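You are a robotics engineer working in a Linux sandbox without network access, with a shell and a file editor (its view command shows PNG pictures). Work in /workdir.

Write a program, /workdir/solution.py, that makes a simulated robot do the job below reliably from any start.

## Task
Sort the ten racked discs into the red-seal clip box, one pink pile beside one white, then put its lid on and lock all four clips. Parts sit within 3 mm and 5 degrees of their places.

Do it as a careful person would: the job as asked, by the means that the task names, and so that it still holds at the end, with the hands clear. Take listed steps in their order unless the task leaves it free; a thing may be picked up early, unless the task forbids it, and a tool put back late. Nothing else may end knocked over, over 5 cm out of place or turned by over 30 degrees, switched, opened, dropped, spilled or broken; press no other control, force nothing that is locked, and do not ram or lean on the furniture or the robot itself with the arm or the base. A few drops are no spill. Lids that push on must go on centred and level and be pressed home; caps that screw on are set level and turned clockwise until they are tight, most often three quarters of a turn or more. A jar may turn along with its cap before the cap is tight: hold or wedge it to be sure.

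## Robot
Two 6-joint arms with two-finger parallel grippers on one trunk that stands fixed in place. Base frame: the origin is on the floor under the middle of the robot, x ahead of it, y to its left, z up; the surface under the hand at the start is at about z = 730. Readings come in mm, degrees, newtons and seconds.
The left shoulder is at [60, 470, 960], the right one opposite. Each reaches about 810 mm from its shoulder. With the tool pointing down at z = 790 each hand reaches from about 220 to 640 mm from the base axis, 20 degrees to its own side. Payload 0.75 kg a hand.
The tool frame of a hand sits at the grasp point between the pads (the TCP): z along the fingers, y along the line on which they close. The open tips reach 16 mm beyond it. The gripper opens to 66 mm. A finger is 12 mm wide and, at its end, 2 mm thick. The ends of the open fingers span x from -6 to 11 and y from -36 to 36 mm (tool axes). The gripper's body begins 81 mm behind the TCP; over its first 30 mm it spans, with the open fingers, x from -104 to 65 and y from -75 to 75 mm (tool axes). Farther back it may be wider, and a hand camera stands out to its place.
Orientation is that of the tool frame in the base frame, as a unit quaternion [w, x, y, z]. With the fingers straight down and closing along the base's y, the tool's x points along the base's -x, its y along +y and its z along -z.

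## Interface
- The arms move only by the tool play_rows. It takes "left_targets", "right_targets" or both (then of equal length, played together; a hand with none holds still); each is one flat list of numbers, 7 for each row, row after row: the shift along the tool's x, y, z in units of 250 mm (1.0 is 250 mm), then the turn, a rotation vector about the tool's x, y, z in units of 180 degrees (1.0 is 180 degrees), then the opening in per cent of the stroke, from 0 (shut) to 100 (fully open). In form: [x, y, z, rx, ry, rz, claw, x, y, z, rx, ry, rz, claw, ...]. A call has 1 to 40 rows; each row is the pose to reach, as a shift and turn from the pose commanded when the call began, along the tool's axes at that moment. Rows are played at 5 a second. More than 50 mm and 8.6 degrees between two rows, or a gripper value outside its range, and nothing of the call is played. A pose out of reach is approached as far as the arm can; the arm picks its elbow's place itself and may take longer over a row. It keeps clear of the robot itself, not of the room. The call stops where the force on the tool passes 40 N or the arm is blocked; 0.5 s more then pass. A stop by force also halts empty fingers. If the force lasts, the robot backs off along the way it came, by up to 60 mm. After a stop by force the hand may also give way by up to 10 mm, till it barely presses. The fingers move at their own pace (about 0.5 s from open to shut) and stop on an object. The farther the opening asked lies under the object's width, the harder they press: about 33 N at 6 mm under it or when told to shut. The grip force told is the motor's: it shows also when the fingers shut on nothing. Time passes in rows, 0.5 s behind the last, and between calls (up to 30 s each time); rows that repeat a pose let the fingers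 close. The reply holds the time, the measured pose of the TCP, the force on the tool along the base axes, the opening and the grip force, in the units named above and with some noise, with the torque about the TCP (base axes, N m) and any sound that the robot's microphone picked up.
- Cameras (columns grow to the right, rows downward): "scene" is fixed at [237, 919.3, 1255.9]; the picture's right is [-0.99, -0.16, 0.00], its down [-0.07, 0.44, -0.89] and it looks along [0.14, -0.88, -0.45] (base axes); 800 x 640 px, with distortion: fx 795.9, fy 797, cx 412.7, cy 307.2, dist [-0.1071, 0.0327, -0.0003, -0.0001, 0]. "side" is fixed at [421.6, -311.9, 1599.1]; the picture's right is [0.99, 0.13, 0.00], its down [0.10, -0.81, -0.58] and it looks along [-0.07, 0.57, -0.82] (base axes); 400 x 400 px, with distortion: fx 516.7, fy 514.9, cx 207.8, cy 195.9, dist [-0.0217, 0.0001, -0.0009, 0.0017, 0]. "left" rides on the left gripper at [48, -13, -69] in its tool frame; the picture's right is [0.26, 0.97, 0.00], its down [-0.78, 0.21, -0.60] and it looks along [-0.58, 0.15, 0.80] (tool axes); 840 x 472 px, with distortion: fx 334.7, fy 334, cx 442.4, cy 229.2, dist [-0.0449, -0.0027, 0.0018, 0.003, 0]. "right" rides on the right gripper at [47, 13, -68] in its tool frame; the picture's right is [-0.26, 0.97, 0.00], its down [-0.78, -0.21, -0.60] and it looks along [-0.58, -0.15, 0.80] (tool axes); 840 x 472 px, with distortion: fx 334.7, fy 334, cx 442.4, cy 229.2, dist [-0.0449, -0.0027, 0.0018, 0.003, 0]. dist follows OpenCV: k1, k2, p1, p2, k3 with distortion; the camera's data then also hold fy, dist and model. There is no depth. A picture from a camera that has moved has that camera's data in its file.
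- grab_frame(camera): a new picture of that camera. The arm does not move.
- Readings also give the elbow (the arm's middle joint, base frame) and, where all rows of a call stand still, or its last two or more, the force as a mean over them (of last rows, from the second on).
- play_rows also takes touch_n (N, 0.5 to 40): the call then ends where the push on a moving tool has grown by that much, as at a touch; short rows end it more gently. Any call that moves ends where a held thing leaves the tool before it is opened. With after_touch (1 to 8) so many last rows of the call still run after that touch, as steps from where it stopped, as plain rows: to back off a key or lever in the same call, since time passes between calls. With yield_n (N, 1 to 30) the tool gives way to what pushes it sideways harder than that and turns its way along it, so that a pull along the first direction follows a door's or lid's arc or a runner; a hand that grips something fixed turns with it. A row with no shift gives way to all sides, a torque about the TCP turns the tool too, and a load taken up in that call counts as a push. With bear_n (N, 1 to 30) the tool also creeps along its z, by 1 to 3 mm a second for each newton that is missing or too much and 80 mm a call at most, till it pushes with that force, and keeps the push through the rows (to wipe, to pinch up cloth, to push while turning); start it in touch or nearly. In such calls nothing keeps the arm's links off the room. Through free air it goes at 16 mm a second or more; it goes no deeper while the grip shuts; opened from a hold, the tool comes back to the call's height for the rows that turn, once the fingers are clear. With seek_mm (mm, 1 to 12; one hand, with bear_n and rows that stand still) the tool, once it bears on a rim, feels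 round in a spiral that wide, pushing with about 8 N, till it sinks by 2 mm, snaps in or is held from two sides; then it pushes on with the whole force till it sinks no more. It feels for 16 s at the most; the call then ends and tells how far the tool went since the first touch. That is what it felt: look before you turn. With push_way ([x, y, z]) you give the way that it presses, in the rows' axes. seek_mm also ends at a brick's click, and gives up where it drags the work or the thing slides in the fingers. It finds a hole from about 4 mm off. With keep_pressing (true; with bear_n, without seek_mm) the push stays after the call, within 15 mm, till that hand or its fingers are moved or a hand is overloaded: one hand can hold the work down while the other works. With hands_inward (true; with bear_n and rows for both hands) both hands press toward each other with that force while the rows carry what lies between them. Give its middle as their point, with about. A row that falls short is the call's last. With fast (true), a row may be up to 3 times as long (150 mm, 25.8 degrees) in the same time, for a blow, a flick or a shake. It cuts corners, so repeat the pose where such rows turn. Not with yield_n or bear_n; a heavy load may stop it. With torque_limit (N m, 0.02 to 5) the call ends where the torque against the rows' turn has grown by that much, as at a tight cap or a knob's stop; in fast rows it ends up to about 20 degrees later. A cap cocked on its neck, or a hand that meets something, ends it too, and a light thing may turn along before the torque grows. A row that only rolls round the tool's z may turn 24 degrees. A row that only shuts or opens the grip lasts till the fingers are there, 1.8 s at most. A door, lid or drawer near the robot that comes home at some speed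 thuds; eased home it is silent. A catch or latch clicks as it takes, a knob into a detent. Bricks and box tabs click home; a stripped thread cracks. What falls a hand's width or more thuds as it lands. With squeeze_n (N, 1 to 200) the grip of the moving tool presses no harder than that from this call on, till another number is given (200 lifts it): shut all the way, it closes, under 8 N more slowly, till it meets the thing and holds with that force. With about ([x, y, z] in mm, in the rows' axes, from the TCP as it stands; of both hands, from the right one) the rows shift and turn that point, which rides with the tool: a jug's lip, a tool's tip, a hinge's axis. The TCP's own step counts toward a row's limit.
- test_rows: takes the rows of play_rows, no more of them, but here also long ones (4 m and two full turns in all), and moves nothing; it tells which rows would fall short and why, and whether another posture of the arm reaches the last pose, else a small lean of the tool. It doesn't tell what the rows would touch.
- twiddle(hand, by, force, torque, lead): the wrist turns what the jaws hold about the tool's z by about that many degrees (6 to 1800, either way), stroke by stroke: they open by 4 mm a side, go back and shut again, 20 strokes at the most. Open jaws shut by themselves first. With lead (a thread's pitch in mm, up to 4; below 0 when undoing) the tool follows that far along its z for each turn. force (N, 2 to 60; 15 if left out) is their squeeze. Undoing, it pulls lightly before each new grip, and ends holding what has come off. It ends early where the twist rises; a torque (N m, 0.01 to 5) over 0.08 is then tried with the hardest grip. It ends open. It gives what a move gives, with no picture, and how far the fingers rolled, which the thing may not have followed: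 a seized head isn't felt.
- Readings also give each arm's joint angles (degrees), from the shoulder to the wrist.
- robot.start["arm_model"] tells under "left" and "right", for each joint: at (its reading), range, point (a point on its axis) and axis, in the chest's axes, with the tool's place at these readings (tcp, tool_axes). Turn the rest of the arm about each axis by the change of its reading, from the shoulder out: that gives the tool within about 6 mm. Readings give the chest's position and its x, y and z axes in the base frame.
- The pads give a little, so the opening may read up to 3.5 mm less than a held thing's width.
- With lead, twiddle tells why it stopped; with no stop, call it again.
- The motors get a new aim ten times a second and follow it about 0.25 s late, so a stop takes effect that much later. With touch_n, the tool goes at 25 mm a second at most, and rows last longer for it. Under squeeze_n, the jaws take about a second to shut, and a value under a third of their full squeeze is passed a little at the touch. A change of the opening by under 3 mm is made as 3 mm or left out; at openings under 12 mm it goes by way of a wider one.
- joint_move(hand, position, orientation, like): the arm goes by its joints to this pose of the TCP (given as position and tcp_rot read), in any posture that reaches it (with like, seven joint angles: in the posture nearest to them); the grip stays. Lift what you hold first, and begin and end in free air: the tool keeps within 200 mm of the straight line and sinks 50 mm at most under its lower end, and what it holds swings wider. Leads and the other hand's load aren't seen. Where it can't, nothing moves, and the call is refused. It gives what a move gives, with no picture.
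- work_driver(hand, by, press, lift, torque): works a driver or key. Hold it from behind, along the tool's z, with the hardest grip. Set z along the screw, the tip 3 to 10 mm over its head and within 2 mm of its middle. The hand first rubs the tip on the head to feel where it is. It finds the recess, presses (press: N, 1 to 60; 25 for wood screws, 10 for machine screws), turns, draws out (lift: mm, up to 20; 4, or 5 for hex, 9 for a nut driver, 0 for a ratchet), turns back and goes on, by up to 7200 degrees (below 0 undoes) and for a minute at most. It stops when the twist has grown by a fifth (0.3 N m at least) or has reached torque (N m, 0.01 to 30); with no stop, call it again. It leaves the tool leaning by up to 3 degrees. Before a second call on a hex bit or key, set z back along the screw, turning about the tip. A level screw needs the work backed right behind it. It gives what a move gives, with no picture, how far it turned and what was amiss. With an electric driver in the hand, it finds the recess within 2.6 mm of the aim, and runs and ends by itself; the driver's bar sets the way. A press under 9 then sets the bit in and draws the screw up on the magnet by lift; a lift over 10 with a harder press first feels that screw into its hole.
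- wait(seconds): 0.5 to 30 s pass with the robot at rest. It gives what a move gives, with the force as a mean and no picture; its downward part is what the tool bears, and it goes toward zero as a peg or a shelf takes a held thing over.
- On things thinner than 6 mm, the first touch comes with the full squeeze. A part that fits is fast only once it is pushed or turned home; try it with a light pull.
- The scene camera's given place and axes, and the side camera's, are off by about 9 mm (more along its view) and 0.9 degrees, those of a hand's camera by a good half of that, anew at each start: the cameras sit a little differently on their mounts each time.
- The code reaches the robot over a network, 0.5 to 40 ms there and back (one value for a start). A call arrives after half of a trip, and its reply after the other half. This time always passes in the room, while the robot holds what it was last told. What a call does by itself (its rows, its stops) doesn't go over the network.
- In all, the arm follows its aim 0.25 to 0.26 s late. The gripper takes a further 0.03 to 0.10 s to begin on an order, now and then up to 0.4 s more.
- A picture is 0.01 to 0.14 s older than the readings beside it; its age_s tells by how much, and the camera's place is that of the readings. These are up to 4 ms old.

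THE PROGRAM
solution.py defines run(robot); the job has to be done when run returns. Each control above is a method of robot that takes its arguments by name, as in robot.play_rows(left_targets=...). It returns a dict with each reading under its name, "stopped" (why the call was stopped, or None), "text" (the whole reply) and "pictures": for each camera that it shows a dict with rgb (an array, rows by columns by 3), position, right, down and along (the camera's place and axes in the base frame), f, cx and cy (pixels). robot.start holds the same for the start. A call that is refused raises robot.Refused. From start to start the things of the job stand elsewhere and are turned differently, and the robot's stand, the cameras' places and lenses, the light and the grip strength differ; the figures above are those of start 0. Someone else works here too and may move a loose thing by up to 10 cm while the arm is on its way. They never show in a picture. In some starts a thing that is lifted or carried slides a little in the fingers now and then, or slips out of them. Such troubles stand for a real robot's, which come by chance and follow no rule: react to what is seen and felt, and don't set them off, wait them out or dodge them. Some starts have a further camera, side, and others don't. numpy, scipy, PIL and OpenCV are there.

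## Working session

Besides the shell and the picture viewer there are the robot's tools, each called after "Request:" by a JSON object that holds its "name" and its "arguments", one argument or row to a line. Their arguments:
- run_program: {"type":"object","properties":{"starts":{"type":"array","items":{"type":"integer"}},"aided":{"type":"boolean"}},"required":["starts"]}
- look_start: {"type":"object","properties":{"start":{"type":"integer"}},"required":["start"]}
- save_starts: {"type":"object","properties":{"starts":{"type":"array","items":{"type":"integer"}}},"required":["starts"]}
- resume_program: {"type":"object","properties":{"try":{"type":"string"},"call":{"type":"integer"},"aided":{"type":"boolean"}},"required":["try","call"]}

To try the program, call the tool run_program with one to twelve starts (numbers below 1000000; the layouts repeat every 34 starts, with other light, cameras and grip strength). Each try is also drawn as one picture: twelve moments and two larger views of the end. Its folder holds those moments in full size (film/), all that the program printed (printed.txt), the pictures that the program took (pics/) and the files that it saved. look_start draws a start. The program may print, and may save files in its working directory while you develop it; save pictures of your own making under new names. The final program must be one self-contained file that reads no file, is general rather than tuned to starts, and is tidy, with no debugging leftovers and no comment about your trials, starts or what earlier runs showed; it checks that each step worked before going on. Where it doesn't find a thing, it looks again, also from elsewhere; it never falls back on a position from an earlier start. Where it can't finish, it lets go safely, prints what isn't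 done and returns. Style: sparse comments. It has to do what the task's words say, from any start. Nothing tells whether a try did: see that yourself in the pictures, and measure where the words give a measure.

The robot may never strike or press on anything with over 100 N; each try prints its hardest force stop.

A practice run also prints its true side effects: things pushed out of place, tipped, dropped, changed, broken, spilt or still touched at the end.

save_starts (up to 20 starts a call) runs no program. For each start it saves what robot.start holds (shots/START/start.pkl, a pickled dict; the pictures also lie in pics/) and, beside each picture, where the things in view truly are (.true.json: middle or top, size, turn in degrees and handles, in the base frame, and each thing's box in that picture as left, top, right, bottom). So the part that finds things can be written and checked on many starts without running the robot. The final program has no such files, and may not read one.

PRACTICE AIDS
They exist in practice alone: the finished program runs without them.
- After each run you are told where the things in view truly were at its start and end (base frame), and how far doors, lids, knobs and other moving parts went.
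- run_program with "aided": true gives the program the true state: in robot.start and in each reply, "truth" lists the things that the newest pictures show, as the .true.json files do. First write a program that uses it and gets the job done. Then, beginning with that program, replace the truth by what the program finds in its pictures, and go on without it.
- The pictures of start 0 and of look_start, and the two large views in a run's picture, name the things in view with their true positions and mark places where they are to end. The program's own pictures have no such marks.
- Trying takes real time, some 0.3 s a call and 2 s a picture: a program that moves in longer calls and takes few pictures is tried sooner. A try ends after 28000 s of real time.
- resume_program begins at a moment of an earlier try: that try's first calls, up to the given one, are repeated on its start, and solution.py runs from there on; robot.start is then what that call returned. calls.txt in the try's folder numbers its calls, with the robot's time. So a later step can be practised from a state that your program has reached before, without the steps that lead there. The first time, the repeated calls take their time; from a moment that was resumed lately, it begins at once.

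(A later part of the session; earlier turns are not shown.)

```bash
cd /workdir && wc -l dev/src/*.py && cat dev/src/60_job.py
```

```text
  115 dev/src/00_head.py
  291 dev/src/10_vision.py
  127 dev/src/20_arm.py
  331 dev/src/30_world.py
  147 dev/src/40_plan.py
  136 dev/src/50_robot.py
  606 dev/src/60_job.py
 1753 total


# ------------------------------------------------------------------- grips

BITE = 11.0
PICKING, LOWERING, PINCHING = 20.0, 28.0, 26.0
FLAP_ARC = ((12, -12), (9.5, -14), (7, -15.5), (5, -16.5), (3, -17.5), (1, -18))
CLIP_TRIES = 4
SURVEY = (("left", 430, 230), ("left", 440, 60), ("left", 360, 20), ("left", 360, 200),
          ("right", 430, -70), ("right", 400, 50))
SLIDES = sorted(grid((-37, -30, -22, -12, 0, 12, 22, 30, 37), (-18, 0, 18), (0,)), key=norm)[1:]
PILE_END = {"pink": 0, "white": 180}


def up(height):
    return shift(0, 0, height)


def disc_grip(D, flip, lean):
    return D @ spin(0, 0, flip) @ spin(0, lean, 0) @ up(DISC_R - BITE) @ DOWN @ shift(*-TIP)


def leaning(pile, way, tilt):
    """The frame at the top of a disc that stands on the pile's edge, by the end wall if way is 0.

    Its z runs down the disc, and its y out of the upper face.
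    """
    return pile @ spin(0, 0, way) @ shift(DISC_R - 0.8, 0, 0) @ spin(0, -tilt, 0) @ up(2 * DISC_R) @ spin(0, 0, -90) @ DOWN


def disc_release(pile, height, way, tilt, flip):
    return (pile @ shift(-0.15 * height, 0, height + 1.5) @ inv(pile)
            @ leaning(pile, way, tilt) @ up(DISC_R) @ spin(0, 0, flip))


def letting_down(pile, slope, way, tilt, flip):
    """The tool's pose, opened to LOWERING, at which the disc's top rests on the lower finger at this slope."""
    top = pose(leaning(pile, way, tilt)[:3, :3], leaning(pile, way, 90 - slope)[:3, 3])
    return top @ shift(0, LOWERING / 2, 8) @ spin(0, 0, flip) @ shift(*-TIP)


def lid_grip(end, side, flip, lean):
    """A pinch across a corner of the lid's ridge, in the lid's frame, with the outer finger the lower."""
    corner = level(72.8 * end, 45.3 * side, 4.8 * abs(np.sin(np.radians(lean))) - 2.0, np.degrees(np.arctan2(side, end)))
    return corner @ spin(0, 7, 0) @ spin(0, 0, flip) @ DOWN @ spin(0, lean, 0) @ shift(*-TIP)


def hooked(corner, height, pull):
    """The lid over its seat, with the held corner at this height and the opposite one bearing on the rim."""
    far, rise = -np.r_[corner * (LID - 7), 0], (height + 4) / 2
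    tilt = np.degrees([-rise / (2 * far[1]), rise / (2 * far[0]), 0])
    return shift(*far + (*pull * corner, -4)) @ spin(*tilt) @ shift(*-far)


def straddle(k, outer, inner, along, flip, lean):
    """The tool's pose in the lid's frame, and its opening, with one tip on the lid and one on flap k.

    The tips' places are measured outward from the flap's hinge.
    """
    out, down = outer[0] - inner, -2 - outer[1]
    middle = shift(HINGE[k % 2] + inner + out / 2, along, -2 - down / 2)
    roll = spin(0, np.degrees(np.arctan2(down, out)), 0) @ up(4.8 * abs(np.sin(np.radians(lean))))
    tool = spin(0, 0, flip) @ DOWN @ spin(0, lean, 0) @ shift(*-TIP)
    return spin(0, 0, 90 * k) @ middle @ roll @ tool, np.hypot(out, down)


# --------------------------------------------------------------------- job

class Job(Body):
    """The job as a series of steps, each chosen from the state that the last one left."""

    def __init__(self, robot):
        super().__init__(robot)
        self.uncalibrated = list(self.arms.values())
        self.counts = {"pink": 0, "white": 0}
        self.open_clips = {k: 0 for k in range(4)}
        self.inspected = False
        self.lid_on = False
        self.lost = True
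        self.last = self.arms["left"]

    def next_step(self):
        world = self.world
        if self.uncalibrated:
            return self.calibrate
        if self.lost:
            return self.survey
        if isinstance(world.disc.parent, Arm):
            return self.lay_disc
        if world.racked:
            return self.pick_disc
        if isinstance(world.lid.parent, Arm):
            return self.lay_lid
        if not self.lid_on:
            return self.pick_lid
        if self.open_clips:
            return self.lock_clip if min(self.open_clips.values()) < CLIP_TRIES else None
        return None if self.inspected else self.inspect

    def progress(self):
        return sum(self.counts.values()) + self.lid_on - len(self.open_clips)

    def work(self):
        best, idle = self.progress(), 0
        while self.next_step() and idle < 14:
            try:
                self.next_step()()
            except Trouble as trouble:
                print("Trying again:", trouble)
                self.withdraw()
            idle = 0 if self.progress() > best else idle + 1
            best = max(best, self.progress())
            for arm in self.arms.values():
                arm.whim = 1.5 * max(idle - 2, 0)
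        self.finish()

    def finish(self):
        for arm in sorted(self.arms.values(), key=lambda arm: not self.held(arm)):
            for step in (self.set_down, self.park):
                with contextlib.suppress(Trouble):
                    step(arm)
        missing = 2 * len(SLOTS) - sum(self.counts.values())
        if missing:
            print(f"Not done: {missing} of the discs are not on their piles.")
        if not self.lid_on:
            print("Not done: the lid is not on the box.")
        if self.open_clips:
            print(f"Not done: {len(self.open_clips)} of the clips are not locked.")

    def set_down(self, arm):
        """Lowers what the hand still holds to a free spot on the table and lets it go."""
        held, options = self.held(arm), []
        if not held:
            return
        for x, y, yaw, flip in grid(range(260, 561, 60), range(-300, 481, 60), range(0, 360, 90), (0, 180)):
            spot = level(x, y, TABLE, yaw)
            T = (spot @ up(10) if held.kind == "lid" else disc_release(spot, 2, 0, 40, flip)) @ inv(held.local)
            options.append((0, [T, up(70) @ T], T))
        best = choose(arm, self.room(arm), options, PINCHING, need=1, ample=2)
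        if not best:
            raise Trouble("there is no free spot on the table")
        self.travel(arm, up(70) @ best[1])
        self.straight(arm, best[1], step=6)
        self.grip(arm, PINCHING)
        self.world.place(held, held.pose)
        self.straight(arm, up(70) @ arm.pose)

    def withdraw(self):
        world = self.world
        for arm in self.arms.values():
            if arm.pose[2, 3] < 880:
                with contextlib.suppress(Trouble):
                    self.straight(arm, up(50) @ arm.pose, step=10)
        if not isinstance(world.disc.parent, Arm):
            world.drop_disc()

    # Finding things

    def calibrate(self):
        """Finds how a hand's camera sits, from its own fingers against the wall."""
        arm = self.uncalibrated[0]
        best = 0, arm.given_mount
        for y, tilt in ((300, 35), (200, 45), (380, 25)):
            self.go(arm, shift(380, y * np.sign(arm.shoulder[1]), 1050) @ DOWN @ spin(0, -tilt, 0))
            shots = []
            for opening in (22, 44, 66):
                self.grip(arm, opening, 4)
                shots.append((View(arm.side, self.robot.grab_frame(camera=arm.side)["pictures"][arm.side]), arm.opening))
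            mount, share = fit_mount(shots, arm.given_mount)
            best = max(best, (share, mount), key=lambda fit: fit[0])
            if share > 0.78:
                break
        self.world.place(self.world.cameras[arm.side], best[1], parent=arm)
        self.uncalibrated.remove(arm)

    def look(self, arm):
        """Takes a picture, and seeks what is no longer in its place. Returns the things seen."""
        world, view = self.world, self.picture(arm.side)
        held = self.held(arm)
        if held:
            world.doubt(held, 0.03 * SLIDING[held.kind])
        seen = world.update(view)
        if held and held not in seen and world.follow_slide(view, held):
            seen.append(held)
        for thing in (world.lid, *world.racks, world.box):
            if thing in seen or thing.parent is not None or not thing.tracked:
                continue
            if thing.local is None:
                found = (thing is world.lid or world.lid.local is not None) and world.find(view, thing)
            else:
                found = (thing.visible >= 50 or self.lost) and world.find(view, thing, thing.pose)
            if found:
                seen.append(thing)
        self.view = view
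        return seen

    def viewpoint(self, arm, target, distance, R, opening, tried=()):
        """A free pose, turned about as by R, from which the hand's camera looks down on the target."""
        world, options = self.world, []
        aside = -0.6 * np.sign(world.lid.local[1, 3]) if world.lid.parent is arm else 0
        for tilt, yaw in itertools.product(grid(*[(-30, -15, 0, 15, 30)] * 2, (0,)), range(0, 360, 30)):
            T = sighting(turn(tilt) @ turn(yaw * Z) @ R, world.cameras[arm.side].local, target, distance, aside)
            slant = np.degrees(np.arccos(np.clip(-T[2, 2], -1, 1)))
            cost = norm(tilt) / 10 + min(yaw, 360 - yaw) / 10 + max(slant - 15, 0) / 4
            options.append((cost + 15 * sum(gap(T, old)[1] < 45 for old in tried), [T], T))
        best = choose(arm, self.room(arm), options, max(arm.opening, opening or 0), need=8, ample=20)

    def survey(self):
        """Looks over the whole table with both hands."""
        world, seen = self.world, set()
        wanted = {world.box, world.lid, *(disc.rack for disc in world.racked)}
        wanted = {thing for thing in wanted if thing.parent is None and thing.tracked}
        for distance, yaw in ((420, 0), (360, 30), (450, -30)):
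            for side, x, y in SURVEY:
                arm = self.arms[side]
                opening = None if self.held(arm) else STROKE
                T = self.viewpoint(arm, (x, y, TABLE), distance, turn(yaw * Z) @ DOWN[:3, :3], opening)
                if T is not None:
                    self.travel(arm, T, opening)
                    now = self.look(arm)
                    seen.update(now)
                    if world.block_pose is None and world.lid in now:
                        world.find_wall(self.view)
            if wanted <= seen:
                break
        else:
            raise Trouble("not everything was found on the table")
        self.lost = False
        if world.block_pose is None:
            world.block_pose = world.lid.pose @ up(-LID_ON_BLOCK)
            if not world.wall_score:
                world.place(world.wall, shift(world.lid.pose[0, 3] + 75, 0, TABLE))

    def sight(self, arm, thing, R, opening=None):
        """Looks at a thing from above with the tool turned about as by R; if need be, from other places."""
        tried = []
        for distance in (220, 290, 360, 260):
            target = thing.pose[:3, 3] + (BOX[2] if thing is self.world.box else 0) * Z
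            T = self.viewpoint(arm, target, distance, R, opening, tried)
            if T is not None:
                tried.append(T)
                self.travel(arm, T, opening)
                seen = self.look(arm)
                if thing in seen and thing.count >= 35:
                    return seen
        self.lost = True
        raise Trouble(f"the {thing.kind} is not where it was")

    def arrive(self, arm, goal, thing, opening=None, signs=()):
        """Travels to goal(), over a thing, and makes sure that the thing is still there."""
        aimed = goal()
        self.travel(arm, aimed, opening)
        if not {thing, *signs} & set(self.look(arm)):
            self.sight(arm, thing, aimed[:3, :3])
            if gap(aimed, goal())[0] < 15:
                self.travel(arm, goal())
                self.look(arm)
        if gap(aimed, goal())[0] >= 15:
            raise Trouble(f"the {thing.kind} has moved")

    def approach(self, arm, goal, heights, wanted=()):
        """Comes down to goal(0) in stages, and corrects the aim from a picture at each."""
        for height in heights:
            self.straight(arm, goal(height), step=10)
            self.nudge(arm, goal(height), within=1.2, tries=2)
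            aimed, seen = goal(height), self.look(arm)
            if wanted and not set(wanted) & set(seen):
                raise Trouble(f"the {wanted[0].kind} was lost from sight")
            if gap(aimed, goal(height))[0] > 8:
                raise Trouble("the aim has shifted")
        self.nudge(arm, goal(heights[-1]))

    def slide(self, thing, reachable):
        """Slides a thing a little, by both fingertips on its top, to where reachable() holds."""
        world, start = self.world, thing.local
        for move in SLIDES:
            move = move + 4 * unit(move)
            thing.local = shift(*move) @ start
            allowed = (thing is world.lid or norm(thing.slid + move) < 43) and not crowded(world, thing)
            thing.local = shift(*move - 4 * unit(move)) @ start
            helps = allowed and reachable()
            thing.local = start
            if helps:
                break
        else:
            raise Trouble(f"no arm reaches far enough at the {thing.kind}")
        spots = [(0, 0, -2)] if thing is world.lid else [(0, y, RACK[2]) for y in (-18, 18, -54, 54)]
        grips = [level(*spot, yaw) @ DOWN @ shift(*-TIP) for spot in spots for yaw in range(0, 360, 30)]
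        options = [(0, [start @ G, shift(*move) @ start @ G, up(45) @ start @ G], G) for G in grips]
        room = Room(world, [thing, *(t for t in world.loose if t.parent is thing)])
        choices = [(*best, arm) for arm in self.arms.values() if (best := choose(arm, room, options, 40))]
        if not choices:
            raise Trouble(f"no arm reaches the {thing.kind}")
        _, grip, arm = min(choices, key=lambda choice: choice[0])
        self.arrive(arm, lambda: up(45) @ thing.pose @ grip, thing, 40)
        start, force = thing.pose, -10 * Z + 4 * unit(move)
        self.straight(arm, start @ grip, step=6)
        commands = [arm.bearing(shift(*share * move) @ start @ grip, force) for share in np.linspace(0, 1, 10)]
        self.push(arm, commands, [40] * len(commands))
        self.straight(arm, up(45) @ arm.pose, step=9)
        world.place(thing, shift(*move) @ start, 6 * RESTING)
        self.sight(arm, thing, arm.pose[:3, :3])
        thing.slid += thing.pose[:3, 3] - start[:3, 3]

    # Discs

    def pile_frame(self, colour):
        """The frame on top of a pile, with x toward its end of the box."""
        return spin(0, 0, PILE_END[colour]) @ shift(PILE_X, 0, BOX_FLOOR + DISC_PITCH * self.counts[colour])

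    def plan_pick(self, arm, room, D):
        options = []
        for plan in itertools.product((0, 180), range(-70, 71, 10)):
            G = disc_grip(D, *plan)
            options.append((abs(plan[1]) / 15, [G, up(75) @ G], plan))
        return choose(arm, room, options, PICKING, need=3)

    def plan_lay(self, arm, colour, held):
        pile, options = self.world.box.pose @ self.pile_frame(colour), []
        for plan in itertools.product((0, -15, 15, -30, 30), range(0, 41, 8), (0, 180)):
            poses = [disc_release(pile, h, *plan) @ inv(held) for h in (75, 0)] + [letting_down(pile, 16, *plan)]
            options.append((abs(plan[0]) / 3 + abs(plan[1] - 26) / 6, poses, plan))
        return choose(arm, Room(self.world), options, (2, 2, LOWERING), need=2, ample=7)

    def choose_disc(self):
        world, choices, room = self.world, [], Room(self.world)
        lays = {(arm, colour): self.plan_lay(arm, colour, shift(*TIP + (DISC_R - BITE) * Z))
                for arm in self.arms.values() for colour in self.counts}
        for arm, disc in itertools.product(self.arms.values(), world.racked):
            pick, lay = self.plan_pick(arm, room, disc.rack.pose @ disc.seat), lays[arm, disc.colour]
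            if pick:
                choices.append((pick[0] + (lay[0] if lay else 30) + 4 * (arm is not self.last), arm, disc, pick[1]))
        return choices and min(choices, key=lambda choice: choice[0])[1:]

    def within_reach(self, rack):
        room = Room(self.world)
        return all(any(self.plan_pick(arm, room, rack.pose @ disc.seat) for arm in self.arms.values())
                   for disc in self.world.racked if disc.rack is rack)

    def take_disc(self, arm):
        self.grip(arm, 0, 4)
        centre = (inv(arm.pose) @ self.world.disc.pose)[:3, 3] * (1, 0, 1)
        self.world.place(self.world.disc, shift(*centre), (1.5, 0.4, 1.0, 0.6, 0.01, 0.6), arm)

    def pick_disc(self):
        world, choice = self.world, self.choose_disc()
        if not choice:
            rack = world.racked[0].rack
            return self.slide(rack, lambda: self.within_reach(rack))
        arm, disc, plan = choice
        self.last, world.current = arm, disc
        world.place(world.disc, disc.seat, (1.5, 1, 0.5, 1.5, 0.01, 0.8), disc.rack)

        def goal(height=75):
            return up(height) @ disc_grip(world.disc.pose, *plan)

        self.arrive(arm, goal, disc.rack, PICKING, [world.disc])
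        self.approach(arm, goal, (28, 0), [world.disc])
        self.take_disc(arm)
        world.racked.remove(disc)
        self.straight(arm, up(30) @ arm.pose, step=7, rest=0)
        self.straight(arm, up(45) @ arm.pose, step=20, rest=2)
        if world.disc not in self.look(arm) and arm.opening < 0.1:
            world.racked.append(disc)
            world.drop_disc()
            raise Trouble("the fingers came up empty")

    def hand_over(self, giver):
        """Passes the disc to the other hand, in the air between the two."""
        world, choices = self.world, []
        taker = next(arm for arm in self.arms.values() if arm is not giver)
        sign, room = np.sign(giver.shoulder[1]), Room(world)
        held = shift(*world.disc.local[:3, 3])
        for y, yaw in itertools.product((-40, 0, 40), (-15, 0, 15)):
            centre = level(360, y, 930, 90 + yaw)
            gives = [(0, [T], T) for T in (centre @ spin(0, 60 * sign, 0) @ spin(0, 0, flip) @ DOWN @ inv(held)
                                           for flip in (0, 180))]
            takes = [(0, [G, G @ up(-70)], G) for G in (disc_grip(centre, 0, -60 * sign),
                                                        disc_grip(centre, 180, 60 * sign))]
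            give, take = choose(giver, room, gives, 26), choose(taker, room, takes, 30)
            if give and take:
                choices.append((give[0] + take[0], give[1], take[1]))
        if not choices:
            raise Trouble("the hands cannot meet")
        _, give, take = min(choices, key=lambda choice: choice[0])
        grip = inv(give @ world.disc.local) @ take
        self.travel(giver, give)
        self.look(giver)

        def goal(back):
            return world.disc.pose @ grip @ up(-back)

        self.go(taker, goal(70), 30)
        self.look(taker)
        self.approach(taker, goal, (30, 0), [world.disc])
        self.take_disc(taker)
        self.grip(giver, 26)
        self.straight(giver, giver.pose @ up(-60), step=12)
        self.look(taker)

    def lay_disc(self):
        world = self.world
        arm, colour = world.disc.parent, world.current.colour
        best = self.plan_lay(arm, colour, world.disc.local)
        if not best:
            return self.hand_over(arm)

        def goal(height=75):
            return disc_release(world.box.pose @ self.pile_frame(colour), height, *best[1]) @ inv(world.disc.local)

        self.arrive(arm, goal, world.box)
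        if world.current.colour != colour:
            return
        self.approach(arm, goal, (20, 0))
        R = arm.pose[:3, :3]
        self.grip(arm, 9, 2)
        world.drop_disc()
        pile = world.box.pose @ self.pile_frame(colour)
        rise = DISC_PITCH * (max(self.counts.values()) - self.counts[colour])
        world.place(world.piles[colour], self.pile_frame(colour) @ up(DISC_T / 2) @ spin(90, 0, 0),
                    (3, 0.2, 3, 0.2, 0.01, 0.2), world.box)
        self.counts[colour] += 1
        slopes = np.linspace(74 - best[1][1], np.degrees(np.arcsin((13 + rise) / (2 * DISC_R))), 6)
        self.straight(arm, *[letting_down(pile, slope, *best[1]) for slope in slopes], step=6, opening=LOWERING)
        back = arm.pose @ up(-14)
        self.straight(arm, back, step=5, rest=0)
        self.straight(arm, up(60) @ back, step=20)
        self.sight(arm, world.box, R, STROKE)

    # Lid

    def lid_seat(self, half_turn):
        return self.world.box.pose @ spin(0, 0, half_turn) @ up(LID_ON_BOX)

    def lid_misfit(self):
        """How far the lid's highest corner lies above its seat."""
        corners = grid((-1, 1), (-1, 1), (0,)) * (*LID - 5, 1)
        return apply(self.world.lid.pose, corners)[:, 2].max() - TABLE - LID_ON_BOX

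    def plan_seating(self, arm, room, held):
        corner, options = np.sign(apply(inv(held), TIP)[:2]), []
        for half_turn in (0, 180):
            low, high = (self.lid_seat(half_turn) @ hooked(corner, h, 0) @ inv(held) for h in (3, 20))
            options.append((0, [low, high, up(35) @ high], (half_turn, corner)))
        return choose(arm, room, options, PINCHING)

    def plan_lid(self, arm):
        world, options = self.world, []
        rooms = Room(world, [world.lid, world.box]), Room(world, [world.lid])
        for plan in itertools.product((1, -1), (1, -1), (90, -90), range(-30, 31, 10)):
            grip = lid_grip(*plan)
            cost = abs(plan[3]) / 3 + 8 * (inv(grip)[1, 3] * arm.given_mount[1, 3] > 0)
            G = world.lid.pose @ grip
            pick = choose(arm, rooms[int(world.lid.height < TABLE + BOX[2])], [(cost, [G, up(50) @ G], 0)], PINCHING)
            lay = pick and self.plan_seating(arm, rooms[0], inv(grip))
            if lay:
                options.append((pick[0] + lay[0], arm, plan))
        return options

    def pick_lid(self):
        world = self.world
        options = [option for arm in self.arms.values() for option in self.plan_lid(arm)]
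        if not options:
            raise Trouble("no arm reaches both the lid and the box")
        _, arm, plan = min(options, key=lambda option: option[0])

        def goal(height=50):
            return up(height) @ world.lid.pose @ lid_grip(*plan)

        self.arrive(arm, goal, world.lid, PINCHING)
        self.approach(arm, goal, (24, 9), [world.lid])
        for height in (5, 2, 0):
            self.nudge(arm, goal(height), within=0.3, tries=1)
        self.send(arm, [arm.command] * 6, [23, 20, 17, 0, 0, 0])
        if not 8 < arm.opening < 20:
            self.grip(arm, PINCHING)
            raise Trouble("the fingers missed the lid's ridge")
        self.lid_slides(arm)
        world.box.tracked = True
        self.straight(arm, up(15) @ arm.pose, step=4, rest=0)
        self.straight(arm, up(40) @ arm.pose, step=10, rest=2)
        self.look(arm)

    def lid_slides(self, arm):
        """The lid is in the fingers, and may have turned about the pinch."""
        world = self.world
        local = inv(arm.pose) @ world.lid.pose
        world.place(world.lid, local, (0.3,) * 6, arm)
        A = adjoint(shift(*-TIP) @ local)
        world.cover[world.block[world.lid], world.block[world.lid]] += A @ np.diag(np.square((1.5, 0.8, 0.6, 4, 4, 3))) @ A.T

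    def lay_lid(self):
        """Hooks the lid's far corner over the rim, draws it back against the box and lets the rest down."""
        world = self.world
        arm = world.lid.parent
        best = self.plan_seating(arm, Room(world, [world.box]), world.lid.local)
        if not best:
            raise Trouble("the box is out of the arm's reach")
        half_turn, corner = best[1]

        def goal(lift, height=20, pull=-3.5):
            return up(lift) @ self.lid_seat(half_turn) @ hooked(corner, height, pull) @ inv(world.lid.local)

        before = world.box.pose
        self.sight(arm, world.box, goal(0, 3)[:3, :3])
        if gap(before, world.box.pose)[0] > 10:
            raise Trouble("the box has moved")
        self.travel(arm, goal(35))
        self.look(arm)
        self.approach(arm, goal, (16,), [world.lid])
        for stage in ((8, 20, -3.5), (0, 20, -3.5), (0, 20, 3), (0, 12, 3.7), (0, 7, 4.2), (0, 3, 4.5)):
            self.straight(arm, goal(*stage), step=3)
            self.nudge(arm, goal(*stage), within=0.8, tries=1)
        self.grip(arm, PINCHING - 2)
        world.place(world.lid, self.lid_seat(half_turn) @ shift(*3.5 * corner, 1), (3, 3, 3, 2, 2, 2))
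        world.doubt(world.box, 4 * RESTING)
        world.lid.height, world.box.tracked = TABLE + LID_ON_BOX, False
        for pile in world.piles.values():
            pile.tracked = False
        self.straight(arm, up(40) @ arm.pose, step=8)
        for yaw in (0, 60):
            self.sight(arm, world.lid, turn(yaw * Z) @ arm.pose[:3, :3], STROKE)
        if self.lid_misfit() > 1.8:
            raise Trouble("the lid is not seated")
        self.lid_on = True
        world.place(world.lid, level(*world.lid.pose[:2, 3], world.lid.height, heading(world.lid.pose)), RESTING)
        world.place(world.box, up(-LID_ON_BOX), parent=world.lid)

    # Clips

    def plan_clips(self):
        """Ways to lock the open clips, as (cost, arm, clip, plan)."""
        world, choices = self.world, []
        L, room = world.lid.pose, Room(world, [world.lid, world.box])
        for arm, k in itertools.product(self.arms.values(), self.open_clips):
            spread, options = FLAP_HALF[k % 2] - 22, []
            for plan in itertools.product((-48, -38), (0, -spread, spread), (90, -90), range(-40, 41, 10)):
                (first, wide), (last, narrow) = (straddle(k, outer, *plan) for outer in (FLAP_ARC[0], FLAP_ARC[-1]))
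                cost = (48 + plan[0]) / 10 + abs(plan[1]) / 8 + abs(plan[3]) / 5
                options.append((cost, [L @ last, L @ first, up(45) @ L @ first], plan))
            best = choose(arm, room, options, (50, 62, 62))
            if best and self.open_clips[k] < CLIP_TRIES:
                choices.append((best[0] + 4 * (arm is not self.last) + 20 * self.open_clips[k], arm, k, best[1]))
        return choices

    def squeeze_flap(self, arm, k, plan):
        """One finger holds the lid down while the other folds the flap and squeezes it. Returns whether it clicked."""
        L, clicks = self.world.lid.pose, self.clicks
        outward = (L @ spin(0, 0, 90 * k))[:3, 0]

        def stage(outer, inner, press):
            grip, width = straddle(k, outer, inner, *plan[1:])
            return arm.bearing(L @ grip, -press * (Z + (12 - outer[0]) / 90 * outward)), width

        commands, widths = zip(*(stage(outer, plan[0], press) for outer, press in
                                 zip(FLAP_ARC[:1] * 2 + FLAP_ARC, (5, 10, 14, 17, 20, 20, 20, 20))))
        with contextlib.suppress(Trouble):
            self.push(arm, commands + commands[-1:] * 3, [*widths, *widths[-1] - np.array([3, 6, 6])])
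            for depth, press in ((20, 22), (21.5, 24), (22.5, 25)):
                if self.clicks == clicks:
                    inner = 2 - np.sqrt(max(arm.opening, 32) ** 2 - (depth - 2) ** 2)
                    command = stage((2, -depth), inner, press)[0]
                    self.push(arm, [(arm.command + command) / 2] + [command] * 2, [arm.opening - 6.5] * 3)
        # Opening the fingers now would jerk the box and scatter the piles.
        self.push(arm, np.linspace(arm.command, arm.bearing(arm.pose, 0 * Z), 7)[1:], [arm.asked] * 6)
        self.straight(arm, arm.pose @ up(-45), step=9)
        return self.clicks > clicks

    def lock_clip(self):
        world, choices = self.world, self.plan_clips()
        if not choices:
            return self.slide(world.lid, self.plan_clips)
        _, arm, k, plan = min(choices, key=lambda choice: choice[0])
        self.last = arm
        grip, width = straddle(k, FLAP_ARC[0], *plan)

        def goal(height=45):
            return up(height) @ world.lid.pose @ grip

        self.arrive(arm, goal, world.lid, width)
        self.approach(arm, goal, (24,), [world.lid])
        self.straight(arm, goal(0), step=4)
        self.open_clips[k] += 1
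        world.doubt(world.lid, 4 * RESTING)
        if not self.squeeze_flap(arm, k, plan):
            raise Trouble("a clip did not click")
        del self.open_clips[k]
        self.look(arm)

    def inspect(self):
        """Looks down on the box to see that no flap has sprung open again."""
        world, arm, hazes = self.world, self.last, {k: [] for k in range(4)}
        for yaw in (0, 60, -60, 120, -120):
            self.sight(arm, world.lid, turn(yaw * Z) @ DOWN[:3, :3], STROKE)
            for k, seen in hazes.items():
                haze = flap_haze(self.view, world.lid.pose, k)
                seen += [] if haze is None else [haze]
            if min(map(len, hazes.values())) >= 2:
                break
        self.open_clips = {k: 0 for k, seen in hazes.items() if seen and np.median(seen) > 0.18}
        self.inspected = not self.open_clips


def run(robot):
    Job(robot).work()
```

```bash
cd /workdir && cat dev/src/00_head.py dev/src/50_robot.py && cat dev/mk.sh
```

```text
"""Sort the racked discs into the clip box, put its lid on and lock the clips.

Lengths are in mm, angles in degrees, poses are 4 x 4 matrices.
"""
import contextlib
import itertools

import cv2
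import numpy as np
from scipy.linalg import block_diag
from scipy.ndimage import maximum_filter1d
from scipy.spatial import ConvexHull, distance_matrix
from scipy.spatial.transform import Rotation

inv, norm = np.linalg.inv, np.linalg.norm
X, Y, Z = np.eye(3)
RNG = np.random.default_rng(0)
SIDES = ("left", "right")
TABLE = 730.0
BENCH_EDGE, BENCH_TOP = 185.0, 835.0

DISC_R, DISC_T, DISC_PITCH = 35.0, 1.2, 1.5
SLOTS = (-72.0, -36.0, 0.0, 36.0, 72.0)
RACK = np.array([41.2, 90.3, 27.5])
DISC_IN_RACK = 45.0
BOX = np.array([79.5, 52.0, 60.0])
BOX_FLOOR = 2.2
PILE_X = 35.3
# The lid's frame lies in the plane of its seal.
LID = np.array([82.5, 55.0])
LID_ON_BLOCK, LID_ON_BOX = 48.25, 63.6
BLOCK = np.array([45.0, 25.0, 45.0])
HINGE = np.array([83.0, 54.4])
FLAP_HALF, FLAP_LENGTH = (28.7, 52.5), 21.0


class Trouble(Exception):
    """A step could not be done."""


# ---------------------------------------------------------------- geometry

def turn(v):
    return Rotation.from_rotvec(np.radians(v)).as_matrix()


def rotvec(R):
    return Rotation.from_matrix(R[:3, :3]).as_rotvec(degrees=True)


def pose(R=np.eye(3), p=(0, 0, 0)):
    T = np.eye(4)
    T[:3, :3], T[:3, 3] = R, p
    return T


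def shift(x, y, z):
    return pose(p=(x, y, z))


def spin(x, y, z):
    return pose(turn((x, y, z)))


def twist(v):
    return pose(turn(v[3:]), v[:3])


def untwist(T):
    return np.r_[T[:3, 3], rotvec(T)]


def apply(T, P):
    return np.asarray(P, float) @ T[:3, :3].T + T[:3, 3]


def unit(v):
    return v / (norm(v, axis=-1, keepdims=True) + 1e-12)


def heading(T):
    return np.degrees(np.arctan2(T[1, 0], T[0, 0]))


def level(x, y, z, yaw):
    return pose(turn((0, 0, yaw)), (x, y, z))


def adjoint(T):
    """Turns a small motion of a frame into that of a frame which sits at T in it."""
    back, A = T[:3, :3].T, np.zeros((6, 6))
    A[:3, :3] = A[3:, 3:] = back
    A[:3, 3:] = back @ np.radians(np.cross(np.eye(3), T[:3, 3])).T
    return A


def blend(A, B, t):
    R = A[:3, :3] @ turn(t * rotvec(inv(A) @ B))
    return pose(R, A[:3, 3] + t * (B[:3, 3] - A[:3, 3]))


def gap(A, B):
    return norm(A[:3, 3] - B[:3, 3]), norm(rotvec(inv(A) @ B))


def grid(*axes):
    return np.stack(np.meshgrid(*axes, indexing="ij"), -1).reshape(-1, len(axes)).astype(float)


def circle(radius, count):
    a = np.radians((np.arange(count) + 0.5) * 360 / count)
    return radius * np.c_[np.cos(a), 0 * a, np.sin(a)]


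DOWN = spin(0, 180, 0)


# ------------------------------------------------------- moving and looking

class Body:
    """Moves the arms and takes pictures, keeping the world estimate up to date."""

    def __init__(self, robot):
        self.robot = robot
        self.arms = {side: Arm(side, robot.start) for side in SIDES}
        self.world = World(self.arms)
        self.parked = set()
        self.clicks = 0

    def take(self, reply):
        self.clicks += reply["text"].count("click")
        for arm in self.arms.values():
            before = arm.joints
            arm.read(reply)
            self.world.travelled(arm, arm.joints - before)

    def send(self, arm, commands, openings, pressing=False):
        """Plays joint commands; raises Trouble if the arm was stopped or fell short."""
        self.parked.discard(arm)
        try:
            reply = self.robot.play_rows(**{arm.side + "_targets": arm.rows(commands, openings)})
        except self.robot.Refused as refusal:
            raise Trouble(f"a move was refused ({refusal})") from None
        self.take(reply)
        arm.command, arm.asked = commands[-1], openings[-1]
        resting = arm.joints - arm.lags(arm.joints).mean(0)
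        length, angle = gap(arm.forward(resting), arm.forward(arm.command))
        if reply["stopped"] or (not pressing and (length > 22 or angle > 7)):
            arm.command, arm.in_step = arm.joints if reply["stopped"] else resting, False
            raise Trouble(f"the {arm.side} arm did not get there ({reply['stopped'] or 'it fell short'})")

    def push(self, arm, commands, openings):
        """Plays commands that lie beyond what the tool touches."""
        rows = [(q, opening) for a, b, opening in zip([arm.command, *commands], commands, openings)
                for q in dense(arm, [a, b])]
        self.send(arm, *zip(*rows), pressing=True)

    def resync(self, arm):
        """In free air, gives an absolute command, so that later rows start from a known pose."""
        command = arm.joints - arm.lags(arm.joints).mean(0)
        T = arm.forward(command)
        x, y, z, w = Rotation.from_matrix(T[:3, :3]).as_quat().tolist()
        try:
            self.take(self.robot.joint_move(hand=arm.side, position=T[:3, 3].tolist(), orientation=[w, x, y, z]))
        except self.robot.Refused:
            return
        arm.command, arm.in_step = command, True

    def follow(self, arm, path, opening=None, rest=1):
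        """Leads an arm along a path of readings."""
        commands = arm.commands(path)
        commands = dense(arm, [arm.command] + commands) + commands[-1:] * rest
        for i in range(0, len(commands), 40):
            part = commands[i:i + 40]
            self.send(arm, part, [arm.asked if opening is None else opening] * len(part))

    def straight(self, arm, *goals, step=12.0, **options):
        """Moves the tool straight through true poses, step mm a row."""
        path = []
        for start, goal in zip((arm.pose, *goals), goals):
            length, angle = gap(start, goal)
            n = int(max(1, np.ceil(length / step), np.ceil(angle / min(6, step / 2))))
            path += [arm.aim(blend(start, goal, i / n)) for i in range(1, n + 1)]
        if any(abs(b - a).max() > 35 or b[2] < 5 for a, b in zip([arm.joints] + path, path)):
            raise Trouble("a straight move is out of the arm's reach")
        self.follow(arm, path, **options)

    def nudge(self, arm, goal, within=0.6, tries=3):
        """Brings the tool to a true pose nearby, in free air, learning the joints' lag on the way."""
        for _ in range(tries):
            before, wanted = arm.joints, arm.aim(goal)
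            if norm(apply(arm.pose, TIP) - apply(goal, TIP)) < within and gap(arm.pose, goal)[1] < min(within, 0.6):
                return
            self.straight(arm, goal, step=6, rest=2)
            miss = np.clip(arm.joints - wanted, -0.6, 0.6) * (abs(wanted - before) > 0.03)
            share = np.where(wanted > before, [[0.8], [0.2]], [[0.2], [0.8]])
            arm.trim = np.clip(arm.trim + share * miss, -1.2, 1.2)

    def grip(self, arm, opening, rows=3):
        self.send(arm, [arm.command] * rows, [opening] * rows)

    def held(self, arm):
        return next((t for t in (self.world.disc, self.world.lid) if t.parent is arm), None)

    def room(self, arm, skip=()):
        return Room(self.world, skip, self.held(arm))

    def travel(self, arm, goal, opening=None):
        """Takes the tool to a true pose round whatever is in the way, the other arm parked."""
        for other in self.arms.values():
            if other is not arm:
                self.park(other)
        self.go(arm, goal, opening)

    def go(self, arm, goal, opening=None):
        if not arm.in_step:
            self.resync(arm)
        wide = max(arm.opening, opening or 0)
        path = route(arm, self.room(arm), arm.aim(goal), wide)
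        last = path[-1] - path[-2]
        self.follow(arm, path[:-1] + [path[-1] - share * last for share in (0.4, 0.12, 0)], opening, rest=2)

    def park(self, arm):
        if arm not in self.parked:
            self.go(arm, shift(250, arm.shoulder[1], 1080) @ DOWN)
            self.parked.add(arm)

    def picture(self, name):
        view = View(name, self.robot.grab_frame(camera=name)["pictures"][name])
        self.world.predict(view)
        for arm in self.arms.values():
            to_camera = inv(view.pose) @ arm.pose
            for hull, sign in itertools.product(FINGER_HULLS, (1, -1)):
                view.hide(apply(to_camera, (hull + arm.opening / 2 * Y) * (1, sign, 1)))
            if arm.side != name:
                for solid in PALM:
                    view.hide(apply(to_camera, solid.points))
                joints = (arm.shoulder - 100 * Z, arm.shoulder, arm.elbow(arm.joints), apply(arm.pose, -HAND * Z))
                for ends in zip(joints, joints[1:]):
                    view.hide(apply(inv(view.pose), np.vstack([end + grid(*[(-35, 35)] * 3) for end in ends])))
        return view


def dense(arm, commands):
    """Fills in commands so that no row is too long; the first is left out."""
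    out = []
    for a, b in zip(commands, commands[1:]):
        length, angle = gap(arm.forward(a), arm.forward(b))
        n = int(max(1, np.ceil(length / 44), np.ceil(angle / 7.8)))
        out += [b] if n == 1 else dense(arm, [a + (b - a) * i / n for i in range(n + 1)])
    return out
#!/bin/bash
cd /workdir; cat dev/src/*.py dev/aid.py dev/clipaid.py dev/$1.py > solution.py
```

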